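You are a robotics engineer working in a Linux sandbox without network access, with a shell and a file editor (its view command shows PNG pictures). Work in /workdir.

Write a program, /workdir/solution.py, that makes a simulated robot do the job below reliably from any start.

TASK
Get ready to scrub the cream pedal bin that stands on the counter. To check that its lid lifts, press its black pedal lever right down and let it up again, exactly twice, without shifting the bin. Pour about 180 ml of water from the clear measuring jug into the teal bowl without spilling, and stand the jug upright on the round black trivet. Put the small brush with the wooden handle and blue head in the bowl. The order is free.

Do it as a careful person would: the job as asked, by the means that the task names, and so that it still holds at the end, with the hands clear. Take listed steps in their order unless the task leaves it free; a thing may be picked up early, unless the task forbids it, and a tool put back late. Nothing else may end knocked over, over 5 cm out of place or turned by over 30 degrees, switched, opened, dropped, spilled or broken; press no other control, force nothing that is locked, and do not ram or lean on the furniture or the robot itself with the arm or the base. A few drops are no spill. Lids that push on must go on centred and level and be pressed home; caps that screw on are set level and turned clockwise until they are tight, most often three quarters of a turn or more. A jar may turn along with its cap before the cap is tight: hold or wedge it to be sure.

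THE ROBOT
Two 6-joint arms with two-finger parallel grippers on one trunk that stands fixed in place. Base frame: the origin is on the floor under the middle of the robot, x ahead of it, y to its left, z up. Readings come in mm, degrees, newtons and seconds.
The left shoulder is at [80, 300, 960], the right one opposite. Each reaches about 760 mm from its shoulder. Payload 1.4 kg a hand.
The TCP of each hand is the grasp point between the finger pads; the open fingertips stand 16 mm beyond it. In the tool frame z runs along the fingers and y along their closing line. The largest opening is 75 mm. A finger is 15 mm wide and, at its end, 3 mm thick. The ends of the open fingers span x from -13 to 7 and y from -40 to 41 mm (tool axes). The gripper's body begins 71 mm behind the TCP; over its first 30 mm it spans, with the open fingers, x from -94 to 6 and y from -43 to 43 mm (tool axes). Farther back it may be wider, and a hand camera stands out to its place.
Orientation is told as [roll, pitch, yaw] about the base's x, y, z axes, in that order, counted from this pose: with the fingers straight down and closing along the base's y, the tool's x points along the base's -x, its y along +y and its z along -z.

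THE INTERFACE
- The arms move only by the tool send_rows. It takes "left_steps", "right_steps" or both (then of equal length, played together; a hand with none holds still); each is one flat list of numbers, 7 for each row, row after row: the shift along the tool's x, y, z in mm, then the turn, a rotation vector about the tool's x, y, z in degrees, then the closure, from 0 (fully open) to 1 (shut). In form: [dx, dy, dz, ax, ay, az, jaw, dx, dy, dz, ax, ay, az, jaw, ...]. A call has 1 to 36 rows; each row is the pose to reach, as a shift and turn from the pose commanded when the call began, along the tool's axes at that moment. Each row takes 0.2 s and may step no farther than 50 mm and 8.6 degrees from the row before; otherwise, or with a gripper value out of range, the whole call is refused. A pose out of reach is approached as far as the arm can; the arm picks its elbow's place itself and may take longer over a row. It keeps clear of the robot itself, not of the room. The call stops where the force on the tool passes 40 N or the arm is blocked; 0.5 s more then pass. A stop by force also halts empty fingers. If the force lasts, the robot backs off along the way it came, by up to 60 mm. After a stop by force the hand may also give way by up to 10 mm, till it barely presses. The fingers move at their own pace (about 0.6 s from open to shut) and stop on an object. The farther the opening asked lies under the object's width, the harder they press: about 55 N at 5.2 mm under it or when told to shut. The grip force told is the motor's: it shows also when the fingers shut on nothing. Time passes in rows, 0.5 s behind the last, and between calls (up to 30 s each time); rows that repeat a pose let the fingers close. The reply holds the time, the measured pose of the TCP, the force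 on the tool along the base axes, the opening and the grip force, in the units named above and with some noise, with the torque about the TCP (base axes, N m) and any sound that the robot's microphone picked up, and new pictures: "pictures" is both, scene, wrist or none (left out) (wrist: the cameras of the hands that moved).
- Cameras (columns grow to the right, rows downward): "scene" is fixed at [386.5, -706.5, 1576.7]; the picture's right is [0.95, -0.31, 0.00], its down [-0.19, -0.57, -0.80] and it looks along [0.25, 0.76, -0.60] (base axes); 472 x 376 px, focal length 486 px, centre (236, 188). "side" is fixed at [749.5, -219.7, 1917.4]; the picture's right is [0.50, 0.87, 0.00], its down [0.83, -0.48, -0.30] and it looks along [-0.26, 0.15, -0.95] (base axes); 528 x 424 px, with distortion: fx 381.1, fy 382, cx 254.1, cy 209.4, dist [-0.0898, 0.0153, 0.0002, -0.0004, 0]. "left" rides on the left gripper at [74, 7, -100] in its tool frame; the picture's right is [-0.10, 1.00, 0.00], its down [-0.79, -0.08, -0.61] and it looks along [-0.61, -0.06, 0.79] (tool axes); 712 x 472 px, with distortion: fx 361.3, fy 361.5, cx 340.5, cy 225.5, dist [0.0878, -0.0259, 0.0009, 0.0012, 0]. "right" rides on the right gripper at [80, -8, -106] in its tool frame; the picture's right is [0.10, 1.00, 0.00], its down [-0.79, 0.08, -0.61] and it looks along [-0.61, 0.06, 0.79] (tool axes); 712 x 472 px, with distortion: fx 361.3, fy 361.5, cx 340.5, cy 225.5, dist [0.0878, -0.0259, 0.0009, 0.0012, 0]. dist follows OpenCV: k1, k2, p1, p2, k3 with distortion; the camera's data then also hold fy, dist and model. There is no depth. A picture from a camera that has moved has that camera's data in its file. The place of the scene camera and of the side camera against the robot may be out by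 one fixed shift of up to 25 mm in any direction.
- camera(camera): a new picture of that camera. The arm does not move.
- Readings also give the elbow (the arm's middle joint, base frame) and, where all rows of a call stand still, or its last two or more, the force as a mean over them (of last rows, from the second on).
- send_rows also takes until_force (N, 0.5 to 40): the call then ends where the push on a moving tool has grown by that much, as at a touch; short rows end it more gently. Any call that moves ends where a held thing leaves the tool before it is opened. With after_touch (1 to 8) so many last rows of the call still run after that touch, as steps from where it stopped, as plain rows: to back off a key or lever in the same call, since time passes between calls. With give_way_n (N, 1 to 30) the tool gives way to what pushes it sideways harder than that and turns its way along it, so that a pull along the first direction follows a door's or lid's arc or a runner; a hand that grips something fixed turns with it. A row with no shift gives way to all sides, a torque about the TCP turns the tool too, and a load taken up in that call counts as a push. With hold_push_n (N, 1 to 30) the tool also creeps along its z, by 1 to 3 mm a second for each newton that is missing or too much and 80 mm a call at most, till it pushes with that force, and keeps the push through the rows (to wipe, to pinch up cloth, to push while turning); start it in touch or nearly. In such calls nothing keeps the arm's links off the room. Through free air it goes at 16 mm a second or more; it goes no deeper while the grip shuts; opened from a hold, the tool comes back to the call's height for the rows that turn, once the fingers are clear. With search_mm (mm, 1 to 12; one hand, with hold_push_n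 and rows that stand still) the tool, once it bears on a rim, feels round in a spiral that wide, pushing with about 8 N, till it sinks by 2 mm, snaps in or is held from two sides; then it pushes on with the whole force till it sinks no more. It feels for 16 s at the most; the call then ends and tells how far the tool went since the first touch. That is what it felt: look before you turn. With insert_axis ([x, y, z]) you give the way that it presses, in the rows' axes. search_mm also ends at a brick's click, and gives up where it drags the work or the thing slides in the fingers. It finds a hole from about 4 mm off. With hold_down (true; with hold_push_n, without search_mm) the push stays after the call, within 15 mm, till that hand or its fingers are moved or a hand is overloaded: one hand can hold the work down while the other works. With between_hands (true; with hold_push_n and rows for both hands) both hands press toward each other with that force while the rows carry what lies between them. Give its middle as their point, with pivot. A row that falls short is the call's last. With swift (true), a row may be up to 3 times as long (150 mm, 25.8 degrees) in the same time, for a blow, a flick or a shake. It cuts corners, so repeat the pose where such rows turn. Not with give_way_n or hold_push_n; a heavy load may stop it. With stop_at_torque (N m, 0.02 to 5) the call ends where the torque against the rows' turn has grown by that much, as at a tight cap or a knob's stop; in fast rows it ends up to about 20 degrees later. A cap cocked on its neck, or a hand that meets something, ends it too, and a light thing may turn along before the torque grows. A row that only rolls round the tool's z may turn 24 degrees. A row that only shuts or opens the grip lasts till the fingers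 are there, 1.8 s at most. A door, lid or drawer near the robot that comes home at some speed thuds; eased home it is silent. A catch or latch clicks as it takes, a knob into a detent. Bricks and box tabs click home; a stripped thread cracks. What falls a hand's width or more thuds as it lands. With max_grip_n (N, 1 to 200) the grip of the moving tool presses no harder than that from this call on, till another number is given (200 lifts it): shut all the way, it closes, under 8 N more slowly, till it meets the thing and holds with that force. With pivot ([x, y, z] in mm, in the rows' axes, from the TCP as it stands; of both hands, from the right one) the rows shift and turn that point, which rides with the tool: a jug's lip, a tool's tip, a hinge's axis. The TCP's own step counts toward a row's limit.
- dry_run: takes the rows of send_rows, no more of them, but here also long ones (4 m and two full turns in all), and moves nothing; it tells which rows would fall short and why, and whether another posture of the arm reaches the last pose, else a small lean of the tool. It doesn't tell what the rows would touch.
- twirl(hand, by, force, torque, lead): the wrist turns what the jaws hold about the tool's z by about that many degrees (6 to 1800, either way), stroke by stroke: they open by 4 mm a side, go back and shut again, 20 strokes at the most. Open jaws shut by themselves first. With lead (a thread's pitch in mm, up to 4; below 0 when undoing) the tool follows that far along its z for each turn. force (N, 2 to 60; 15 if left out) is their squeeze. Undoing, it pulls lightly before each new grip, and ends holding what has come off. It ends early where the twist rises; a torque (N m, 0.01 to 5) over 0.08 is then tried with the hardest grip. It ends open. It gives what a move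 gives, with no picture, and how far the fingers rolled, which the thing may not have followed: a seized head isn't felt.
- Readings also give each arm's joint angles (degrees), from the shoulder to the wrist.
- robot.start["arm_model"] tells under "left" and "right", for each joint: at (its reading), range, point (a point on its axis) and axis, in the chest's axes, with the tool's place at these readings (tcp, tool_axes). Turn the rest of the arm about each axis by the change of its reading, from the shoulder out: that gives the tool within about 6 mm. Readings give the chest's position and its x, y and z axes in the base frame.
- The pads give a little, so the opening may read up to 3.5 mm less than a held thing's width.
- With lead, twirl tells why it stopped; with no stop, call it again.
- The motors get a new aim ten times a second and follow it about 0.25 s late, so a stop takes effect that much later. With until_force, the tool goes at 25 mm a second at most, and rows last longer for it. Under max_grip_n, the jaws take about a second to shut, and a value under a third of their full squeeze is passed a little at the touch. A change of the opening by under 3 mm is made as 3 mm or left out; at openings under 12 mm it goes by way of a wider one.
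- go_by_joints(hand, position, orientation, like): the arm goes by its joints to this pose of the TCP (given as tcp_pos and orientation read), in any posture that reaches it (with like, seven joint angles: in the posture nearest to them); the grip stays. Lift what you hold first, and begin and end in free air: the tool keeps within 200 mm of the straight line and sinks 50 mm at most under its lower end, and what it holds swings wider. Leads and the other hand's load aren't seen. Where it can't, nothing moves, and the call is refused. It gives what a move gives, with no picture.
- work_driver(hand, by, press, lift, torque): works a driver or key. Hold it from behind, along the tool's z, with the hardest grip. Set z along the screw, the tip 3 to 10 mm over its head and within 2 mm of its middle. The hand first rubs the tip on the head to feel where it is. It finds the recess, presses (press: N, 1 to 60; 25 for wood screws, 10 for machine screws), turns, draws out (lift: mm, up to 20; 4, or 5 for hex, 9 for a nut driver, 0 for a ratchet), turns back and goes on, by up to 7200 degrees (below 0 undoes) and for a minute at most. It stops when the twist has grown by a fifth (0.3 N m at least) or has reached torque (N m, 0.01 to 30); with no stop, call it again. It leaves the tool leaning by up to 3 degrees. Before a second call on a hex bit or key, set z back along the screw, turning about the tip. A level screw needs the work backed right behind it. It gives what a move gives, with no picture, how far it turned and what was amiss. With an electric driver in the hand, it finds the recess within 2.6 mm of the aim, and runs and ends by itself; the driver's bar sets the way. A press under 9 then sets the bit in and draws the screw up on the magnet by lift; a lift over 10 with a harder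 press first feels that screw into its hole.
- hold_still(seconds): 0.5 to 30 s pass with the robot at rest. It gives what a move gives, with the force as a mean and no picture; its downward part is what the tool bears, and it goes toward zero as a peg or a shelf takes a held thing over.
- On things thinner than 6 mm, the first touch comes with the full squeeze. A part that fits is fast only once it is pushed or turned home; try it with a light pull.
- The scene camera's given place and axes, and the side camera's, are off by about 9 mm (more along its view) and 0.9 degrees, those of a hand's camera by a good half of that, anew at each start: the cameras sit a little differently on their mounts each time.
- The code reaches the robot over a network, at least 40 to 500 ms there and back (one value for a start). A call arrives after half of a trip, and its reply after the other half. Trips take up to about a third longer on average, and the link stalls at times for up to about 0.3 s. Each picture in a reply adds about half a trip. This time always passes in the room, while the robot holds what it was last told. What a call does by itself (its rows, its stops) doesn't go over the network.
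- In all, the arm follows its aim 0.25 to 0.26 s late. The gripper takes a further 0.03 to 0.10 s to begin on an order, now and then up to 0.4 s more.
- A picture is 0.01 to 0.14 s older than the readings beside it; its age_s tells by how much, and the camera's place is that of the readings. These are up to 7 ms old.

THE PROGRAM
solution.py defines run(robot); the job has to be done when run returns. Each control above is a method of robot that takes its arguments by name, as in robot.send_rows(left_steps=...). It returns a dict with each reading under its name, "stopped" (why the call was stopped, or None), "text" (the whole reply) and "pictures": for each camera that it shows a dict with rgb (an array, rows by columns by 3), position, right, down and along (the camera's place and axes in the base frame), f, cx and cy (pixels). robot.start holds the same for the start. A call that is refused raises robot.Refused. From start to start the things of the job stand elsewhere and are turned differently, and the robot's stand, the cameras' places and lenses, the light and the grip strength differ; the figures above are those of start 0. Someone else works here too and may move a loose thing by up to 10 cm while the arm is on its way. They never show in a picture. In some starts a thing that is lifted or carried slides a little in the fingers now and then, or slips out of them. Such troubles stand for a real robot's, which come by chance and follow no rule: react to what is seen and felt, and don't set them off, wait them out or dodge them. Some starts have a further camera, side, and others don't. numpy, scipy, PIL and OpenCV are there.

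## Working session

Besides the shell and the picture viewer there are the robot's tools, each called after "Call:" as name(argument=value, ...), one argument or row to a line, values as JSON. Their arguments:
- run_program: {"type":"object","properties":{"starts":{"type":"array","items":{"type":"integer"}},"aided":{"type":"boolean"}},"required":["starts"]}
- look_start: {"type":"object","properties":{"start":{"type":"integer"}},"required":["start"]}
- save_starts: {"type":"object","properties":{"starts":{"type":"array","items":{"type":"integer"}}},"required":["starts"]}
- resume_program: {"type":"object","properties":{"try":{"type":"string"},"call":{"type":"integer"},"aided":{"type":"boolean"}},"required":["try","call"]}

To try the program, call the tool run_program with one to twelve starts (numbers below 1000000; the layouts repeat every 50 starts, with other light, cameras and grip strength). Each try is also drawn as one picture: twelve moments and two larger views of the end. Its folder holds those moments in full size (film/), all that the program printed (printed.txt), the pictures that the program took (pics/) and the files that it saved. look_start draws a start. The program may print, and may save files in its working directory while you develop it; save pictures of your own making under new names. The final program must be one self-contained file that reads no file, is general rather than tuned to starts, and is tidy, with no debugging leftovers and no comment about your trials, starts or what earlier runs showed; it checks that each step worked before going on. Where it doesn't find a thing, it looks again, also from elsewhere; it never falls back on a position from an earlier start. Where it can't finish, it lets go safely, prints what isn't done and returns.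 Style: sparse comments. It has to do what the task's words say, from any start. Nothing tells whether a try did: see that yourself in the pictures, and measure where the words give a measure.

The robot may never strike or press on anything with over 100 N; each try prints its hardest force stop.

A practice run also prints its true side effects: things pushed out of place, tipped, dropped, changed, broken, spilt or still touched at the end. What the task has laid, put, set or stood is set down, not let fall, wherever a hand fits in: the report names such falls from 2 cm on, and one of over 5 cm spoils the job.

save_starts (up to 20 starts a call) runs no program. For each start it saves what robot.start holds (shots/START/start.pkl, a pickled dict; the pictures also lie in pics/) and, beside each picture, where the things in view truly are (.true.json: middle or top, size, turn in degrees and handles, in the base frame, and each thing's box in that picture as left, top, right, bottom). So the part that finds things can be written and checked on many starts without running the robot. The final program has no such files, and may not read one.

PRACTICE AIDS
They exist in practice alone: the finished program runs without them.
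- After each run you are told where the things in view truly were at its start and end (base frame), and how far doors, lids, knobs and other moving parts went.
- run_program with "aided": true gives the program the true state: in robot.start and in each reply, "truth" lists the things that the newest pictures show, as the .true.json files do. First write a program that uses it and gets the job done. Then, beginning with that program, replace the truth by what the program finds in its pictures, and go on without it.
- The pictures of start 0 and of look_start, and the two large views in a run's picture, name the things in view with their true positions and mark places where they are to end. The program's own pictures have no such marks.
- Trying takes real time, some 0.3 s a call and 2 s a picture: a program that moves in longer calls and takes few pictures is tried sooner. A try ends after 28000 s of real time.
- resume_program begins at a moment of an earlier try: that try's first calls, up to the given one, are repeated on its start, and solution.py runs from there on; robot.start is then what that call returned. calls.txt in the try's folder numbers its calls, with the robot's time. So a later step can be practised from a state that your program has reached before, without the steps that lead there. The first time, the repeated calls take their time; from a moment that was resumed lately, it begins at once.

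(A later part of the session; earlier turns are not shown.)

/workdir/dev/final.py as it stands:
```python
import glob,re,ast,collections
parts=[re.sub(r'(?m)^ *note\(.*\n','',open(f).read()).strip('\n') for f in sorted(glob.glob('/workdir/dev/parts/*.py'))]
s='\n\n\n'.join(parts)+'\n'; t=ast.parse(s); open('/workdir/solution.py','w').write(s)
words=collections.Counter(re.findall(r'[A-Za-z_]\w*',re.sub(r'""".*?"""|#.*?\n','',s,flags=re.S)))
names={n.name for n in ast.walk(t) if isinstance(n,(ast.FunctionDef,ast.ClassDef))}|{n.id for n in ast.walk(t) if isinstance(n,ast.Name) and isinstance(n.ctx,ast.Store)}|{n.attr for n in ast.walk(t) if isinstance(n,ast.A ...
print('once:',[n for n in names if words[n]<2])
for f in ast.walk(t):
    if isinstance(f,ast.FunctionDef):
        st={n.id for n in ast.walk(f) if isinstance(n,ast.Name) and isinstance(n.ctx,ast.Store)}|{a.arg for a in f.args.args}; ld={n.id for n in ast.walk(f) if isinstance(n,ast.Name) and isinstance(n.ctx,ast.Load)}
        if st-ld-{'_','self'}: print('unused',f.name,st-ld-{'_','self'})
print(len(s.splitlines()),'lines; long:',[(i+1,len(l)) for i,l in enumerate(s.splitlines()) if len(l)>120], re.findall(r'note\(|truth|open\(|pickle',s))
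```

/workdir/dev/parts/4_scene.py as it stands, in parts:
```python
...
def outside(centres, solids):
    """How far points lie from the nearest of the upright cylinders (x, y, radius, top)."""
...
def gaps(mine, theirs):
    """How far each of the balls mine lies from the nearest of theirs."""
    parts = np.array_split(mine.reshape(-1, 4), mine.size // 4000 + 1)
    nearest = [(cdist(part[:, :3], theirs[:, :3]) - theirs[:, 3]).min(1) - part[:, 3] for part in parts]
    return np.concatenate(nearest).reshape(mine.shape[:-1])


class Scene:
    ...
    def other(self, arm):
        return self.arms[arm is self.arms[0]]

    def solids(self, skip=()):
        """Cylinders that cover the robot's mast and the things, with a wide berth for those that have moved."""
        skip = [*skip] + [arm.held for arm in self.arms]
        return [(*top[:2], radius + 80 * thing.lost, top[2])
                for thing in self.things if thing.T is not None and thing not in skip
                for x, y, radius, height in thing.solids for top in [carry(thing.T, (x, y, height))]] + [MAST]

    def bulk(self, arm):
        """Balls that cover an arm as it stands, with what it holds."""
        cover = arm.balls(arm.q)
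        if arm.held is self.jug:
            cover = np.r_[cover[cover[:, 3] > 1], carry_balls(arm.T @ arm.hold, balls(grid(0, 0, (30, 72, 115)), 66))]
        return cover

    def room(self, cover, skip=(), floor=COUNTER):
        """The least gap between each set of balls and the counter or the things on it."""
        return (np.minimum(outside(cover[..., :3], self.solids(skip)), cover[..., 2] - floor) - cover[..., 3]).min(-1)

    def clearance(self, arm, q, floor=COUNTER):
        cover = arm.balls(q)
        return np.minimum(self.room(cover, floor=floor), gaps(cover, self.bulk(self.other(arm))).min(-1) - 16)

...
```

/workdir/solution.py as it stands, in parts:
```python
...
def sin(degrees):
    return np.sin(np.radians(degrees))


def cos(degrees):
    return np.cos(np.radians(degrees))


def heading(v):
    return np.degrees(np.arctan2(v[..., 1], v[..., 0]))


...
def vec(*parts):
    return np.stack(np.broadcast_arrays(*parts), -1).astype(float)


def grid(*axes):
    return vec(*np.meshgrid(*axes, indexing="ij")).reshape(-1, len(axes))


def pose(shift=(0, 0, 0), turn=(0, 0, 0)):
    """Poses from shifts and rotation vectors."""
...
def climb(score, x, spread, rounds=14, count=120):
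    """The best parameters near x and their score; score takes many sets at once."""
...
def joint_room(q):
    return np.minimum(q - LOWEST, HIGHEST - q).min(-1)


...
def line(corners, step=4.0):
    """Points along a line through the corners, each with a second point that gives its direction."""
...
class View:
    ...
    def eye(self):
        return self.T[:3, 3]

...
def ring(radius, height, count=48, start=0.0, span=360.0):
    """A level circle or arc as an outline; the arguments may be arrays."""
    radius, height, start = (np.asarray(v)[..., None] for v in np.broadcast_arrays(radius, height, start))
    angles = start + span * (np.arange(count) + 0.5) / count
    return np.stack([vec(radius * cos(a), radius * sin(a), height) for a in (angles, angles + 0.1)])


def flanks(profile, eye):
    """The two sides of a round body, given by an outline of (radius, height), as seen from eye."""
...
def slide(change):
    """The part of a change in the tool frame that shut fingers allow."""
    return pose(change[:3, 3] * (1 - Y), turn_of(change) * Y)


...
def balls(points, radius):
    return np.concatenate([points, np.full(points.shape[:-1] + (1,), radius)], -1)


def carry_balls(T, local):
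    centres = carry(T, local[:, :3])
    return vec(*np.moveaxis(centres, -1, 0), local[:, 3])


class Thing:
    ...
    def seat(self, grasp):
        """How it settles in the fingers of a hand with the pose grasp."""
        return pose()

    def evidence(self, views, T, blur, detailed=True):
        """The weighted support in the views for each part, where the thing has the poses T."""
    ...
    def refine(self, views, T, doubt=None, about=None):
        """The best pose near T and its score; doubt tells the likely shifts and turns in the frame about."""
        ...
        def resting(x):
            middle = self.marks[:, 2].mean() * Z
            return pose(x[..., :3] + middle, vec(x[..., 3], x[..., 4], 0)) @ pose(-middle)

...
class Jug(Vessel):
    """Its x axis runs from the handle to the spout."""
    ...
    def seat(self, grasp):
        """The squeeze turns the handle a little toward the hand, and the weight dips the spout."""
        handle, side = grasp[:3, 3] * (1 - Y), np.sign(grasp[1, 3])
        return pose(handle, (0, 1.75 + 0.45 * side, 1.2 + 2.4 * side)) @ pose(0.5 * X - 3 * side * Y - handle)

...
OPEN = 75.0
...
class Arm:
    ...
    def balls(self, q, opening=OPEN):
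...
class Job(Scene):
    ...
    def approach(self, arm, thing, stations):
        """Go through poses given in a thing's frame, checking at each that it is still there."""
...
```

```bash
cd /workdir && python - <<'E'
import sys; sys.path.insert(0,'/workdir/dev'); from ed import F
F(1).r("""            return (abs(z - height - along * (x - np.median(x)) - across * (y - np.median(y))) < slack) & (a[:, 2] < -0.12)
""","""            above = z - height - along * (x - np.median(x)) - across * (y - np.median(y))
            return (abs(above) < slack) & (a[:, 2] < -0.12)
""").r("x, (0.4 * reach, 0.4 * reach, 0.6 * reach, 0.3, 0.3, 0.3), 20)","x, (*reach * vec(0.4, 0.4, 0.6), 0.3, 0.3, 0.3), 20)")
F(2).r("""    half = np.degrees(np.arccos(np.clip((r + (r2 - r) / (z2 - z) * (eye[..., 2] - z)) / norm(eye[..., :2], axis=-1), -1, 1)))
""","""    at_eye_level = r + (r2 - r) / (z2 - z) * (eye[..., 2] - z)
    half = np.degrees(np.arccos(np.clip(at_eye_level / norm(eye[..., :2], axis=-1), -1, 1)))
""").r("""    row, column = np.nonzero(cv2.putText(np.zeros((20, 80), np.uint8), text, (2, 15), cv2.FONT_HERSHEY_SIMPLEX, 0.45, 1))
""","""    strokes = cv2.putText(np.zeros((20, 80), np.uint8), text, (2, 15), cv2.FONT_HERSHEY_SIMPLEX, 0.45, 1)
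    row, column = np.nonzero(strokes)
""").r("""            spot = resting(climb(body_fit, start, (4, 4, 4 * leaning, 2 * leaning, 2 * leaning), 5, 40 + 40 * leaning)[0])
""","""            spot = resting(climb(body_fit, start, (4, 4, *leaning * vec(4, 2, 2)), 5, 80 if leaning else 40)[0])
""").r("""    HANDLE = line([(-61, 0, 133), *((-76 - 20 * sin(a), 0, 113 + 20 * cos(a)) for a in range(0, 91, 15)), (-96, 0, 34)], 6)
""","""    BEND = [(-76 - 20 * sin(a), 0, 113 + 20 * cos(a)) for a in range(0, 91, 15)]
    HANDLE = line([(-61, 0, 133), *BEND, (-96, 0, 34)], 6)
""").r("""    INSIDE = np.array([p for p in grid(*[np.arange(-55, 60, 10)] * 2, np.arange(7, 145, 10)) if norm(p[:2]) < 46.5 + p[2] / 12])
""","""    INSIDE = np.array([p for p in grid(*[np.arange(-55, 60, 10)] * 2, np.arange(7, 145, 10))
                       if norm(p[:2]) < 46.5 + p[2] / 12])
""").r("""        return [flanks(self.OUTSIDE, eye), ring(59.6, 144.8, 24, heading(eye)), ring(47.7, 3, 12, heading(eye) - 75, 150)]
""","""        front = heading(eye)
        return [flanks(self.OUTSIDE, eye), ring(59.6, 144.8, 24, front), ring(47.7, 3, 12, front - 75, 150)]
""").r("""168.8 * X, line(vec(""","""168.8 * X,
                          line(vec(""")
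F(3).r("""(-44, 0, -166, 40), (88, 0""","""(-44, 0, -166, 40),
                        (88, 0""").r("""orientation=angles.tolist(), like""","""orientation=angles.tolist(),
                                       like""")
F(4).r("""        least = np.minimum(least, np.where((beside > 0) & (above > 0), np.sqrt(beside ** 2 + above ** 2), np.maximum(beside, above)))
""","""        distance = np.where((beside > 0) & (above > 0), np.sqrt(beside ** 2 + above ** 2), np.maximum(beside, above))
        least = np.minimum(least, distance)
""").r("""            return np.concatenate([np.linspace(a, b, int(abs((b - a) * vec(1.4, 1.4, 1.2, 1, 1, 1)).max() / 6 / pace) + 2)[1:]
""","""            stride = pace * vec(4.3, 4.3, 5, 6, 6, 6)
            return np.concatenate([np.linspace(a, b, int(abs((b - a) / stride).max()) + 2)[1:]
""").r("""            return joint_room(way).min() > min(0, joint_room(ends).min()) - 2 and (self.clearance(arm, way) > wanted).all()
""","""            in_range = joint_room(way).min() > min(0, joint_room(ends).min()) - 2
            return in_range and (self.clearance(arm, way) > wanted).all()
""").r("""np.arange(14, 50, 7), (0.9, 1.1""","""np.arange(14, 50, 7),
                                      (0.9, 1.1""").r("""            clear = np.minimum(outside(sights, self.solids([thing])), gaps(balls(sights, 0), self.bulk(self.other(arm)))) > 0
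""","""            clear = outside(sights, self.solids([thing])) > 0
            clear &= gaps(balls(sights, 0), self.bulk(self.other(arm))) > 0
""")
F(5).r("""        arm.hold = arm.first_hold = slide(inv(arm.T) @ thing.T @ stations[-1]) @ inv(stations[-1]) @ thing.seat(stations[-1])
""","""        arm.hold = arm.first_hold = slide(inv(arm.T) @ thing.T @ grasp) @ inv(grasp) @ thing.seat(grasp)
""").r("""        arm.opening = OPEN
        self.approach(""","""        arm.opening, grasp = OPEN, stations[-1]
        self.approach(""").r("thing.T @ stations[-1], mm=6","thing.T @ grasp, mm=6").r("thing.T @ stations[-1], mm=1.5","thing.T @ grasp, mm=1.5").r("(opening, inv(stations[-1]) @","(opening, inv(grasp) @").r("""        return pose(self.bowl.place) @ spot[..., None, :, :] @ pose(vec(-back, 0, height), vec(0, tilts, 0)) @ pose(-Jug.LIP)
""","""        lip = pose(vec(-back, 0, height), vec(0, tilts, 0))
        return pose(self.bowl.place) @ spot[..., None, :, :] @ lip @ pose(-Jug.LIP)
""").r("""        ease = np.minimum(self.ease(arm, poses @ inv(hold), [self.jug, self.bowl], 10, 0),
                          self.room(carry_balls(poses, Jug.skin), [self.jug, self.bowl, self.trivet, self.brush], 0).min(-1))
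""","""        jug_room = self.room(carry_balls(poses, Jug.skin), [self.jug, self.bowl, self.trivet, self.brush], 0)
        ease = np.minimum(self.ease(arm, poses @ inv(hold), [self.jug, self.bowl], 10, 0), jug_room.min(-1))
""").r("""        hands = pose(pivot + vec(x * share, y * share, (10, 25, 50, 85)), vec(0, 0, swing * share)) @ pose(-pivot) @ arm.goal
""","""        lifts = pose(vec(x * share, y * share, (10, 25, 50, 85)), vec(0, 0, swing * share))
        hands = pose(pivot) @ lifts @ pose(-pivot) @ arm.goal
""").r("""        T, score = brush.refine(views, trials[brush.evidence(views, trials, 3.0).mean(1).argmax()], vec(2, 2, 2, 2, 1, 1))
""","""        likeliest = trials[brush.evidence(views, trials, 3.0).mean(1).argmax()]
        T, score = brush.refine(views, likeliest, vec(2, 2, 2, 2, 1, 1))
""")
E
sed -i 's/\btrials\b/guesses/g; s/\btrial\b/step/g' dev/parts/*.py; grep -n "\bstep\b" dev/parts/4_scene.py | cut -c1-120; python dev/final.py | tail -1; sh dev/build.sh; rm -rf dev/parts_038; cp -r dev/parts dev/parts_038; cd dev; python mock.py "(0,5,24,26)" "[0]" | cut -c1-200
```

```text
88:        for step in range(600):
89:            tree, others = trees[step % 2], trees[1 - step % 2]
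90:            if step:
101:                    note("route", arm.hand, step, end_room, len(tree[-1] + other))
102:                    return way_by((tree[-1] + other[::-1])[::-1 if step % 2 else 1], 1)
1623 lines; long: [(559, 121), (566, 121)] []
0 0  ['lay 30 38.1', 'take_brush right 37.8 -135.0 55.0 True', 'take_jug [-127.1 -26.0 -135.7 17.7]'] {'21.4', '50.0'} 2s 778 shown 0.57 route 3 [] ['The bowl holds about 180 ml.']
5 0  ['lay -30 42.5', 'take_brush left 37.2 -135.0 55.0 True', 'take_jug [-26.0 -126.6 17.7 -135.8]'] {'49.7', '34.2'} 3s 816 shown -0.55 route 27 [] ['The bowl holds about 180 ml.']
24 0  ['lay -30 13.0', 'take_brush left 12.0 -150.0 45.0 True', 'take_jug [-125.6 -26.0 -137.2 17.7]'] {'42.6', '50.0'} 2s 746 shown 0.59 route 3 [] ['The bowl holds about 180 ml.']
26 0  ['lay -20 45.0', 'take_brush left 45.1 -135.0 50.0 True', 'take_jug [-129.7 -26.0 -135.1 6.3]'] {'50.0', '19.0'} 2s 792 shown 0.46 route 1 [] ['The bowl holds about 180 ml.']
```

Call:
run_program(
  starts=[224,126,205,117,127,129,153,113],
  aided=true,
)

```text
start 224: the program ran to its end; ended at 363 s after 192 calls; force stops 0; side effects: none; picture: runs/038_start224/film.png
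truly, at the start (base frame, mm): pedal middle [520.0, 200.0, 954.0], turned to -0.0 degrees (shut 0.0, open 6.0); measuring jug middle [680.0, -215.0, 987.0], turned -90.0 degrees; teal bowl middle [580.0, -20.0, 949.0], turned -90.0 degrees; trivet top [500.0, -306.0, 933.0], turned -170.0 degrees; pastry brush middle [452.0, -22.0, 921.0], turned -83.0 degrees; trivet middle [500.0, -306.0, 924.0], turned -170.0 degrees; mushroom gills middle [521.0, -574.0, 940.0], turned -90.0 degrees; mushroom gills middle [513.0, -584.0, 940.0], turned -90.0 degrees; mushroom gills middle [540.0, -571.0, 940.0], turned -90.0 degrees; mushroom gills middle [512.0, -606.0, 940.0], turned -90.0 degrees; mushroom gills middle [559.0, -574.0, 940.0], turned -90.0 degrees; portobello mushroom middle [540.0, -600.0, 933.0], turned -90.0 degrees; mushroom stem middle [540.0, -600.0, 951.0], turned -90.0 degrees; mushroom gills middle [516.0, -622.0, 940.0], turned -90.0 degrees; mushroom gills middle [567.0, -584.0, 940.0], turned -90.0 degrees; pedal bin middle [670.0, 200.0, 1087.0], turned -90.0 degrees
truly, at the end (base frame, mm): pedal middle [520.0, 200.0, 954.0], turned to -0.0 degrees (shut 0.0, open 6.0); measuring jug middle [518.0, -322.0, 1005.0], turned -59.0 degrees; teal bowl middle [580.0, -20.0, 949.0], turned -90.0 degrees; trivet top [500.0, -306.0, 933.0], turned -170.0 degrees; pastry brush middle [541.0, 2.0, 977.0], turned -30.0 degrees; trivet middle [500.0, -306.0, 924.0], turned -170.0 degrees; mushroom gills middle [513.0, -584.0, 940.0], turned -90.0 degrees; mushroom gills middle [521.0, -574.0, 940.0], turned -90.0 degrees; mushroom gills middle [512.0, -606.0, 940.0], turned -90.0 degrees; mushroom gills middle [540.0, -571.0, 940.0], turned -90.0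 degrees; mushroom gills middle [516.0, -622.0, 940.0], turned -90.0 degrees; mushroom stem middle [540.0, -600.0, 951.0], turned -90.0 degrees; mushroom gills middle [559.0, -574.0, 940.0], turned -90.0 degrees; portobello mushroom middle [540.0, -600.0, 933.0], turned -90.0 degrees; mushroom gills middle [528.0, -628.0, 940.0], turned -90.0 degrees; mushroom gills middle [567.0, -584.0, 940.0], turned -90.0 degrees
truly, parts that move: pedal turns from 0 (shut) to 6 (open) degrees: -0 at the start, -0 to 6.5 on the way, -0 at the end; front right burner knob turns from 0 (shut) to 190 (open) degrees: 0 at the start, 0 to 0 on the way, 0 at the end; pedal bin lid turns from 0 (shut) to 94 (open) degrees: -0 at the start, -0 to -0 on the way, -0 at the end; top kitchen unit drawer slides from 0 (shut) to 635 (open) mm: 0 at the start, 0 to 0 on the way, 0 at the end; second kitchen unit drawer slides from 0 (shut) to 635 (open) mm: 0 at the start, 0 to 0 on the way, 0 at the end; back right burner knob turns from 0 (shut) to 190 (open) degrees: 0 at the start, 0 to 0 on the way, 0 at the end
The bowl holds about 183 ml.

start 126: the program ran to its end; ended at 492 s after 241 calls; force stops 0; side effects: none; picture: runs/038_start126/film.png
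truly, at the start (base frame, mm): pedal middle [570.0, 350.0, 954.0], turned to -0.0 degrees (shut 0.0, open 6.0); measuring jug middle [730.0, -65.0, 987.0], turned -90.0 degrees; teal bowl middle [630.0, 130.0, 949.0], turned -90.0 degrees; trivet top [544.0, -167.0, 933.0], turned -90.0 degrees; pastry brush middle [550.0, 52.0, 921.0], turned 0.0 degrees; trivet middle [544.0, -167.0, 924.0], turned -90.0 degrees; mushroom gills middle [563.0, -434.0, 940.0], turned -90.0 degrees; mushroom gills middle [571.0, -424.0, 940.0], turned -90.0 degrees; mushroom gills middle [562.0, -456.0, 940.0], turned -90.0 degrees; mushroom gills middle [590.0, -421.0, 940.0], turned -90.0 degrees; mushroom gills middle [566.0, -472.0, 940.0], turned -90.0 degrees; portobello mushroom middle [590.0, -450.0, 933.0], turned -90.0 degrees; mushroom gills middle [609.0, -424.0, 940.0], turned -90.0 degrees; mushroom stem middle [590.0, -450.0, 951.0], turned -90.0 degrees; mushroom gills middle [578.0, -478.0, 940.0], turned -90.0 degrees; mushroom gills middle [617.0, -434.0, 940.0], turned -90.0 degrees
truly, at the end (base frame, mm): pedal middle [570.0, 350.0, 954.0], turned to -0.0 degrees (shut 0.0, open 6.0); measuring jug middle [563.0, -183.0, 1005.0], turned -71.0 degrees; teal bowl middle [630.0, 130.0, 949.0], turned -90.0 degrees; trivet top [544.0, -167.0, 933.0], turned -90.0 degrees; pastry brush middle [587.0, 147.0, 977.0], turned -19.0 degrees; mushroom gills middle [562.0, -456.0, 940.0], turned -90.0 degrees; mushroom gills middle [563.0, -434.0, 940.0], turned -90.0 degrees; mushroom gills middle [566.0, -472.0, 940.0], turned -90.0 degrees; mushroom gills middle [571.0, -424.0, 940.0], turned -90.0 degrees; mushroom gills middle [578.0, -478.0, 940.0], turned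 -90.0 degrees; mushroom stem middle [590.0, -450.0, 951.0], turned -90.0 degrees; mushroom gills middle [590.0, -421.0, 940.0], turned -90.0 degrees; portobello mushroom middle [590.0, -450.0, 933.0], turned -90.0 degrees; mushroom gills middle [602.0, -478.0, 940.0], turned -90.0 degrees; mushroom gills middle [609.0, -424.0, 940.0], turned -90.0 degrees; mushroom gills middle [614.0, -472.0, 940.0], turned -90.0 degrees
truly, parts that move: pedal turns from 0 (shut) to 6 (open) degrees: -0 at the start, -0 to 6.5 on the way, -0 at the end; pedal bin lid turns from 0 (shut) to 94 (open) degrees: -0 at the start, -0 to -0 on the way, -0 at the end; top kitchen unit drawer slides from 0 (shut) to 635 (open) mm: 0 at the start, 0 to 0 on the way, 0 at the end
The bowl holds about 188 ml.

start 205: the program ran to its end; ended at 498 s after 249 calls; force stops 0; side effects: none; picture: runs/038_start205/film.png
truly, at the start (base frame, mm): pedal middle [570.0, 250.0, 954.0], turned to -0.0 degrees (shut 0.0, open 6.0); measuring jug middle [735.0, -267.0, 987.0], turned 97.0 degrees; teal bowl middle [630.0, 30.0, 949.0], turned -90.0 degrees; trivet top [560.0, -190.0, 933.0], turned -90.0 degrees; pastry brush middle [550.0, -48.0, 921.0], turned 0.0 degrees; trivet middle [560.0, -190.0, 924.0], turned -90.0 degrees; pedal bin middle [720.0, 250.0, 1087.0], turned -90.0 degrees; mushroom gills middle [571.0, -524.0, 940.0], turned -90.0 degrees; mushroom gills middle [563.0, -534.0, 940.0], turned -90.0 degrees; mushroom gills middle [590.0, -521.0, 940.0], turned -90.0 degrees; mushroom gills middle [562.0, -556.0, 940.0], turned -90.0 degrees; mushroom gills middle [609.0, -524.0, 940.0], turned -90.0 degrees; mushroom gills middle [566.0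, -572.0, 940.0], turned -90.0 degrees; portobello mushroom middle [590.0, -550.0, 933.0], turned -90.0 degrees; mushroom stem middle [590.0, -550.0, 951.0], turned -90.0 degrees; mushroom gills middle [617.0, -534.0, 940.0], turned -90.0 degrees
truly, at the end (base frame, mm): pedal middle [570.0, 250.0, 954.0], turned to -0.0 degrees (shut 0.0, open 6.0); measuring jug middle [569.0, -195.0, 1005.0], turned 147.0 degrees; teal bowl middle [630.0, 30.0, 949.0], turned -90.0 degrees; trivet top [560.0, -190.0, 933.0], turned -90.0 degrees; pastry brush middle [591.0, 52.0, 977.0], turned -29.0 degrees; mushroom gills middle [563.0, -534.0, 940.0], turned -90.0 degrees; mushroom gills middle [562.0, -556.0, 940.0], turned -90.0 degrees; mushroom gills middle [571.0, -524.0, 940.0], turned -90.0 degrees; mushroom gills middle [566.0, -572.0, 940.0], turned -90.0 degrees; mushroom gills middle [590.0, -521.0, 940.0], turned -90.0 degrees; mushroom stem middle [590.0, -550.0, 951.0], turned -90.0 degrees; mushroom gills middle [578.0, -578.0, 940.0], turned -90.0 degrees; portobello mushroom middle [590.0, -550.0, 933.0], turned -90.0 degrees; mushroom gills middle [609.0, -524.0, 940.0], turned -90.0 degrees; mushroom gills middle [602.0, -578.0, 940.0], turned -90.0 degrees; mushroom gills middle [617.0, -534.0, 940.0], turned -90.0 degrees
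truly, parts that move: pedal turns from 0 (shut) to 6 (open) degrees: -0 at the start, -0 to 6.5 on the way, -0 at the end; pedal bin lid turns from 0 (shut) to 94 (open) degrees: -0 at the start, -0 to -0 on the way, -0 at the end; top kitchen unit drawer slides from 0 (shut) to 635 (open) mm: 0 at the start, 0 to 0 on the way, 0 at the end; second kitchen unit drawer slides from 0 (shut) to 635 (open) mm: 0 at the start, 0 to 0 on the way, 0 at the end
The bowl holds about 167 ml.

start 117: the program ran to its end; ended at 415 s after 239 calls; force stops 0; side effects: none; picture: runs/038_start117/film.png
truly, at the start (base frame, mm): pedal middle [570.0, 250.0, 954.0], turned to -0.0 degrees (shut 0.0, open 6.0); measuring jug middle [728.0, -207.0, 987.0], turned -95.0 degrees; teal bowl middle [630.0, 30.0, 949.0], turned -90.0 degrees; trivet top [534.0, -174.0, 933.0], turned -1.0 degrees; pastry brush middle [550.0, -48.0, 921.0], turned 0.0 degrees; trivet middle [534.0, -174.0, 924.0], turned -1.0 degrees; pedal bin middle [720.0, 250.0, 1087.0], turned -90.0 degrees; mushroom gills middle [571.0, -524.0, 940.0], turned -90.0 degrees; mushroom gills middle [563.0, -534.0, 940.0], turned -90.0 degrees; mushroom gills middle [590.0, -521.0, 940.0], turned -90.0 degrees; mushroom gills middle [562.0, -556.0, 940.0], turned -90.0 degrees; front right burner knob middle [574.0, 620.0, 848.0], turned to 0.0 degrees (shut 0.0, open 190.0); mushroom gills middle [609.0, -524.0, 940.0], turned -90.0 degrees; mushroom gills middle [566.0, -572.0, 940.0], turned -90.0 degrees; portobello mushroom middle [590.0, -550.0, 933.0], turned -90.0 degrees; mushroom stem middle [590.0, -550.0, 951.0], turned -90.0 degrees
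truly, at the end (base frame, mm): pedal middle [570.0, 250.0, 954.0], turned to -0.0 degrees (shut 0.0, open 6.0); measuring jug middle [542.0, -200.0, 1005.0], turned -102.0 degrees; teal bowl middle [630.0, 30.0, 949.0], turned -90.0 degrees; trivet top [534.0, -174.0, 933.0], turned -1.0 degrees; pastry brush middle [592.0, 53.0, 977.0], turned -30.0 degrees; mushroom gills middle [563.0, -534.0, 940.0], turned -90.0 degrees; mushroom gills middle [562.0, -556.0, 940.0], turned -90.0 degrees; mushroom gills middle [571.0, -524.0, 940.0], turned -90.0 degrees; mushroom gills middle [566.0, -572.0, 940.0], turned -90.0 degrees; mushroom gills middle [590.0, -521.0, 940.0], turned -90.0 degrees; mushroom stem middle [590.0, -550.0, 951.0], turned -90.0 degrees; mushroom gills middle [578.0, -578.0, 940.0], turned -90.0 degrees; portobello mushroom middle [590.0, -550.0, 933.0], turned -90.0 degrees; mushroom gills middle [609.0, -524.0, 940.0], turned -90.0 degrees; mushroom gills middle [602.0, -578.0, 940.0], turned -90.0 degrees; mushroom gills middle [617.0, -534.0, 940.0], turned -90.0 degrees
truly, parts that move: pedal turns from 0 (shut) to 6 (open) degrees: -0 at the start, -0 to 6.5 on the way, -0 at the end; front right burner knob turns from 0 (shut) to 190 (open) degrees: 0 at the start, 0 to 0 on the way, 0 at the end; pedal bin lid turns from 0 (shut) to 94 (open) degrees: -0 at the start, -0 to -0 on the way, -0 at the end; top kitchen unit drawer slides from 0 (shut) to 635 (open) mm: 0 at the start, 0 to 0 on the way, 0 at the end; second kitchen unit drawer slides from 0 (shut) to 635 (open) mm: 0 at the start, 0 to 0 on the way, 0 at the end
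The bowl holds about 171 ml.

start 127: the program ran to its end; ended at 381 s after 168 calls; force stops 0; side effects: none; picture: runs/038_start127/film.png
truly, at the start (base frame, mm): pedal middle [420.0, 200.0, 954.0], turned to -0.0 degrees (shut 0.0, open 6.0); measuring jug middle [580.0, -215.0, 987.0], turned -90.0 degrees; teal bowl middle [480.0, -20.0, 949.0], turned -90.0 degrees; trivet top [397.0, -240.0, 933.0], turned -2.0 degrees; pastry brush middle [400.0, -98.0, 921.0], turned 0.0 degrees; mushroom gills middle [413.0, -584.0, 940.0], turned -90.0 degrees; mushroom gills middle [421.0, -574.0, 940.0], turned -90.0 degrees; mushroom gills middle [412.0, -606.0, 940.0], turned -90.0 degrees; mushroom gills middle [440.0, -571.0, 940.0], turned -90.0 degrees; mushroom gills middle [416.0, -622.0, 940.0], turned -90.0 degrees; mushroom stem middle [440.0, -600.0, 951.0], turned -90.0 degrees; mushroom gills middle [459.0, -574.0, 940.0], turned -90.0 degrees; portobello mushroom middle [440.0, -600.0, 933.0], turned -90.0 degrees; mushroom gills middle [428.0, -628.0, 940.0], turned -90.0 degrees; mushroom gills middle [467.0, -584.0, 940.0], turned -90.0 degrees; pedal bin middle [570.0, 200.0, 1087.0], turned -90.0 degrees
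truly, at the end (base frame, mm): pedal middle [420.0, 200.0, 954.0], turned to -0.0 degrees (shut 0.0, open 6.0); measuring jug middle [415.0, -250.0, 1005.0], turned -41.0 degrees; teal bowl middle [480.0, -20.0, 949.0], turned -90.0 degrees; trivet top [397.0, -240.0, 933.0], turned -2.0 degrees; pastry brush middle [446.0, 10.0, 977.0], turned -41.0 degrees; mushroom gills middle [413.0, -584.0, 940.0], turned -90.0 degrees; mushroom gills middle [421.0, -574.0, 940.0], turned -90.0 degrees; mushroom gills middle [412.0, -606.0, 940.0], turned -90.0 degrees; mushroom gills middle [440.0, -571.0, 940.0], turned -90.0 degrees; mushroom stem middle [440.0, -600.0, 951.0], turned -90.0 degrees; mushroom gills middle [416.0, -622.0, 940.0], turned -90.0 degrees; mushroom gills middle [459.0, -574.0, 940.0], turned -90.0 degrees; portobello mushroom middle [440.0, -600.0, 933.0], turned -90.0 degrees; trivet middle [397.0, -240.0, 924.0], turned -2.0 degrees; mushroom gills middle [428.0, -628.0, 940.0], turned -90.0 degrees; mushroom gills middle [467.0, -584.0, 940.0], turned -90.0 degrees
truly, parts that move: pedal turns from 0 (shut) to 6 (open) degrees: -0 at the start, -0 to 6.5 on the way, -0 at the end; pedal bin lid turns from 0 (shut) to 94 (open) degrees: -0 at the start, -0 to 68.2 on the way, -0 at the end; front right burner knob turns from 0 (shut) to 190 (open) degrees: 0 at the start, 0 to 0 on the way, 0 at the end; top kitchen unit drawer slides from 0 (shut) to 635 (open) mm: 0 at the start, 0 to 0 on the way, 0 at the end; second kitchen unit drawer slides from 0 (shut) to 635 (open) mm: 0 at the start, 0 to 0 on the way, 0 at the end; kitchen timer dial turns from 0 (shut) to 355 (open) degrees: 0 at the start, 0 to 0 on the way, 0 at the end; back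 right burner knob turns from 0 (shut) to 190 (open) degrees: 0 at the start, 0 to 0 on the way, 0 at the end
The bowl holds about 180 ml.

start 129: the program ran to its end; ended at 713 s after 323 calls; force stops 0; side effects: none; picture: runs/038_start129/film.png
truly, at the start (base frame, mm): pedal middle [570.0, 250.0, 954.0], turned to -0.0 degrees (shut 0.0, open 6.0); measuring jug middle [752.0, -182.0, 987.0], turned -90.0 degrees; teal bowl middle [630.0, 30.0, 949.0], turned -90.0 degrees; trivet top [572.0, -283.0, 933.0], turned -99.0 degrees; pastry brush middle [550.0, -48.0, 921.0], turned 0.0 degrees; trivet middle [572.0, -283.0, 924.0], turned -99.0 degrees; mushroom gills middle [571.0, -524.0, 940.0], turned -90.0 degrees; mushroom gills middle [563.0, -534.0, 940.0], turned -90.0 degrees; mushroom gills middle [590.0, -521.0, 940.0], turned -90.0 degrees; mushroom gills middle [609.0, -524.0, 940.0], turned -90.0 degrees; portobello mushroom middle [590.0, -550.0, 933.0], turned -90.0 degrees; mushroom stem middle [590.0, -550.0, 951.0], turned -90.0 degrees; mushroom gills middle [617.0, -534.0, 940.0], turned -90.0 degrees; pedal bin middle [720.0, 250.0, 1087.0], turned -90.0 degrees; mushroom gills middle [618.0, -556.0, 940.0], turned -90.0 degrees; front right burner knob middle [574.0, 620.0, 848.0], turned to 0.0 degrees (shut 0.0, open 190.0)
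truly, at the end (base frame, mm): pedal middle [570.0, 250.0, 954.0], turned to -0.0 degrees (shut 0.0, open 6.0); measuring jug middle [581.0, -298.0, 1005.0], turned -69.0 degrees; teal bowl middle [630.0, 30.0, 949.0], turned -90.0 degrees; trivet top [572.0, -283.0, 933.0], turned -99.0 degrees; pastry brush middle [585.0, 56.0, 977.0], turned -39.0 degrees; mushroom gills middle [563.0, -534.0, 940.0], turned -90.0 degrees; mushroom gills middle [562.0, -556.0, 940.0], turned -90.0 degrees; mushroom gills middle [571.0, -524.0, 940.0], turned -90.0 degrees; mushroom gills middle [566.0, -572.0, 940.0], turned -90.0 degrees; mushroom gills middle [590.0, -521.0, 940.0], turned -90.0 degrees; mushroom stem middle [590.0, -550.0, 951.0], turned -90.0 degrees; mushroom gills middle [578.0, -578.0, 940.0], turned -90.0 degrees; portobello mushroom middle [590.0, -550.0, 933.0], turned -90.0 degrees; mushroom gills middle [609.0, -524.0, 940.0], turned -90.0 degrees; trivet middle [572.0, -283.0, 924.0], turned -99.0 degrees; mushroom gills middle [602.0, -578.0, 940.0], turned -90.0 degrees
truly, parts that move: pedal turns from 0 (shut) to 6 (open) degrees: -0 at the start, -0 to 6.5 on the way, -0 at the end; front right burner knob turns from 0 (shut) to 190 (open) degrees: 0 at the start, 0 to 0 on the way, 0 at the end; left pot cupboard door turns from 0 (shut) to 108 (open) degrees: 0 at the start, 0 to 0 on the way, 0 at the end; pedal bin lid turns from 0 (shut) to 94 (open) degrees: -0 at the start, -0 to -0 on the way, -0 at the end; top kitchen unit drawer slides from 0 (shut) to 635 (open) mm: 0 at the start, 0 to 0 on the way, 0 at the end; second kitchen unit drawer slides from 0 (shut) to 635 (open) mm: 0 at the start, 0 to 0 on the way, 0 at the end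; back right burner knob turns from 0 (shut) to 190 (open) degrees: 0 at the start, 0 to 0 on the way, 0 at the end
The bowl holds about 177 ml.
Not done: putting the brush in the bowl (the brush is not to be seen)

start 153: the program ran to its end; ended at 439 s after 194 calls; force stops 0; side effects: none; picture: runs/038_start153/film.png
truly, at the start (base frame, mm): pedal middle [570.0, 250.0, 954.0], turned to -0.0 degrees (shut 0.0, open 6.0); measuring jug middle [742.0, -189.0, 987.0], turned -85.0 degrees; teal bowl middle [630.0, 30.0, 949.0], turned -90.0 degrees; trivet top [547.0, -275.0, 933.0], turned 76.0 degrees; pastry brush middle [559.0, -88.0, 921.0], turned -3.0 degrees; trivet middle [547.0, -275.0, 924.0], turned 76.0 degrees; pedal bin middle [720.0, 250.0, 1087.0], turned -90.0 degrees; mushroom gills middle [571.0, -524.0, 940.0], turned -90.0 degrees; mushroom gills middle [563.0, -534.0, 940.0], turned -90.0 degrees; mushroom gills middle [590.0, -521.0, 940.0], turned -90.0 degrees; mushroom gills middle [562.0, -556.0, 940.0], turned -90.0 degrees; front right burner knob middle [574.0, 620.0, 848.0], turned to 0.0 degrees (shut 0.0, open 190.0); mushroom gills middle [609.0, -524.0, 940.0], turned -90.0 degrees; mushroom gills middle [566.0, -572.0, 940.0], turned -90.0 degrees; portobello mushroom middle [590.0, -550.0, 933.0], turned -90.0 degrees; mushroom stem middle [590.0, -550.0, 951.0], turned -90.0 degrees
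truly, at the end (base frame, mm): pedal middle [570.0, 250.0, 954.0], turned to -0.0 degrees (shut 0.0, open 6.0); measuring jug middle [556.0, -293.0, 1005.0], turned -71.0 degrees; teal bowl middle [630.0, 30.0, 949.0], turned -90.0 degrees; trivet top [547.0, -275.0, 933.0], turned 76.0 degrees; pastry brush middle [592.0, 53.0, 977.0], turned -30.0 degrees; mushroom gills middle [563.0, -534.0, 940.0], turned -90.0 degrees; mushroom gills middle [562.0, -556.0, 940.0], turned -90.0 degrees; mushroom gills middle [571.0, -524.0, 940.0], turned -90.0 degrees; mushroom gills middle [566.0, -572.0, 940.0], turned -90.0 degrees; mushroom gills middle [590.0, -521.0, 940.0], turned -90.0 degrees; trivet middle [547.0, -275.0, 924.0], turned 76.0 degrees; mushroom stem middle [590.0, -550.0, 951.0], turned -90.0 degrees; mushroom gills middle [578.0, -578.0, 940.0], turned -90.0 degrees; portobello mushroom middle [590.0, -550.0, 933.0], turned -90.0 degrees; mushroom gills middle [609.0, -524.0, 940.0], turned -90.0 degrees; mushroom gills middle [602.0, -578.0, 940.0], turned -90.0 degrees
truly, parts that move: pedal turns from 0 (shut) to 6 (open) degrees: -0 at the start, -0 to 6.5 on the way, -0 at the end; front right burner knob turns from 0 (shut) to 190 (open) degrees: 0 at the start, 0 to 0 on the way, 0 at the end; pedal bin lid turns from 0 (shut) to 94 (open) degrees: -0 at the start, -0 to -0 on the way, -0 at the end; top kitchen unit drawer slides from 0 (shut) to 635 (open) mm: 0 at the start, 0 to 0 on the way, 0 at the end; second kitchen unit drawer slides from 0 (shut) to 635 (open) mm: 0 at the start, 0 to 0 on the way, 0 at the end
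The bowl holds about 191 ml.

start 113: the program ran to its end; ended at 668 s after 340 calls; force stops 0; side effects: water jug is still touched; picture: runs/038_start113/film.png
truly, at the start (base frame, mm): pedal middle [570.0, 200.0, 954.0], turned to -0.0 degrees (shut 0.0, open 6.0); measuring jug middle [730.0, -215.0, 987.0], turned -90.0 degrees; teal bowl middle [630.0, -20.0, 949.0], turned -90.0 degrees; trivet top [541.0, -268.0, 933.0], turned -172.0 degrees; pastry brush middle [550.0, -98.0, 921.0], turned 0.0 degrees; trivet middle [541.0, -268.0, 924.0], turned -172.0 degrees; pedal bin middle [720.0, 200.0, 1087.0], turned -90.0 degrees; mushroom gills middle [571.0, -574.0, 940.0], turned -90.0 degrees; mushroom gills middle [563.0, -584.0, 940.0], turned -90.0 degrees; mushroom gills middle [590.0, -571.0, 940.0], turned -90.0 degrees; mushroom gills middle [562.0, -606.0, 940.0], turned -90.0 degrees; mushroom gills middle [609.0, -574.0, 940.0], turned -90.0 degrees; top kitchen unit drawer middle [788.0, 194.0, 790.0], slid to 0.0 (shut 0.0, open 635.0); portobello mushroom middle [590.0, -600.0, 933.0], turned -90.0 degrees; mushroom gills middle [566.0, -622.0, 940.0], turned -90.0 degrees; mushroom stem middle [590.0, -600.0, 951.0], turned -90.0 degrees
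truly, at the end (base frame, mm): pedal middle [570.0, 200.0, 954.0], turned to -0.0 degrees (shut 0.0, open 6.0); measuring jug middle [751.0, -215.0, 988.0], turned -94.0 degrees; teal bowl middle [630.0, -20.0, 949.0], turned -90.0 degrees; trivet top [541.0, -268.0, 933.0], turned -171.0 degrees; pastry brush middle [591.0, 4.0, 977.0], turned -30.0 degrees; trivet middle [541.0, -268.0, 924.0], turned -171.0 degrees; bamboo cutting board middle [975.0, -220.0, 924.0], turned -90.0 degrees; mushroom gills middle [609.0, -574.0, 940.0], turned -90.0 degrees; mushroom gills middle [590.0, -571.0, 940.0], turned -90.0 degrees; pedal bin lid middle [719.0, 200.0, 1278.0], turned to -0.0 degrees (shut 0.0, open 94.0); mushroom gills middle [617.0, -584.0, 940.0], turned -90.0 degrees; mushroom gills middle [571.0, -574.0, 940.0], turned -90.0 degrees; mushroom gills middle [618.0, -606.0, 940.0], turned -90.0 degrees; mushroom stem middle [590.0, -600.0, 951.0], turned -90.0 degrees; mushroom gills middle [563.0, -584.0, 940.0], turned -90.0 degrees; portobello mushroom middle [590.0, -600.0, 933.0], turned -90.0 degrees
truly, parts that move: pedal turns from 0 (shut) to 6 (open) degrees: -0 at the start, -0 to 6.5 on the way, -0 at the end; top kitchen unit drawer slides from 0 (shut) to 635 (open) mm: 0 at the start, 0 to 0 on the way, 0 at the end; left pot cupboard door turns from 0 (shut) to 108 (open) degrees: 0 at the start, 0 to 0 on the way, 0 at the end; front right burner knob turns from 0 (shut) to 190 (open) degrees: 0 at the start, 0 to 0 on the way, 0 at the end; pedal bin lid turns from 0 (shut) to 94 (open) degrees: -0 at the start, -0 to -0 on the way, -0 at the end; second kitchen unit drawer slides from 0 (shut) to 635 (open) mm: 0 at the start, 0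 to 0 on the way, 0 at the end
Not done: standing the jug on the trivet (the right arm does not get to its aim)
The bowl holds about 178 ml.
Not done: clearing the hands (the right arm does not get to its aim)
```

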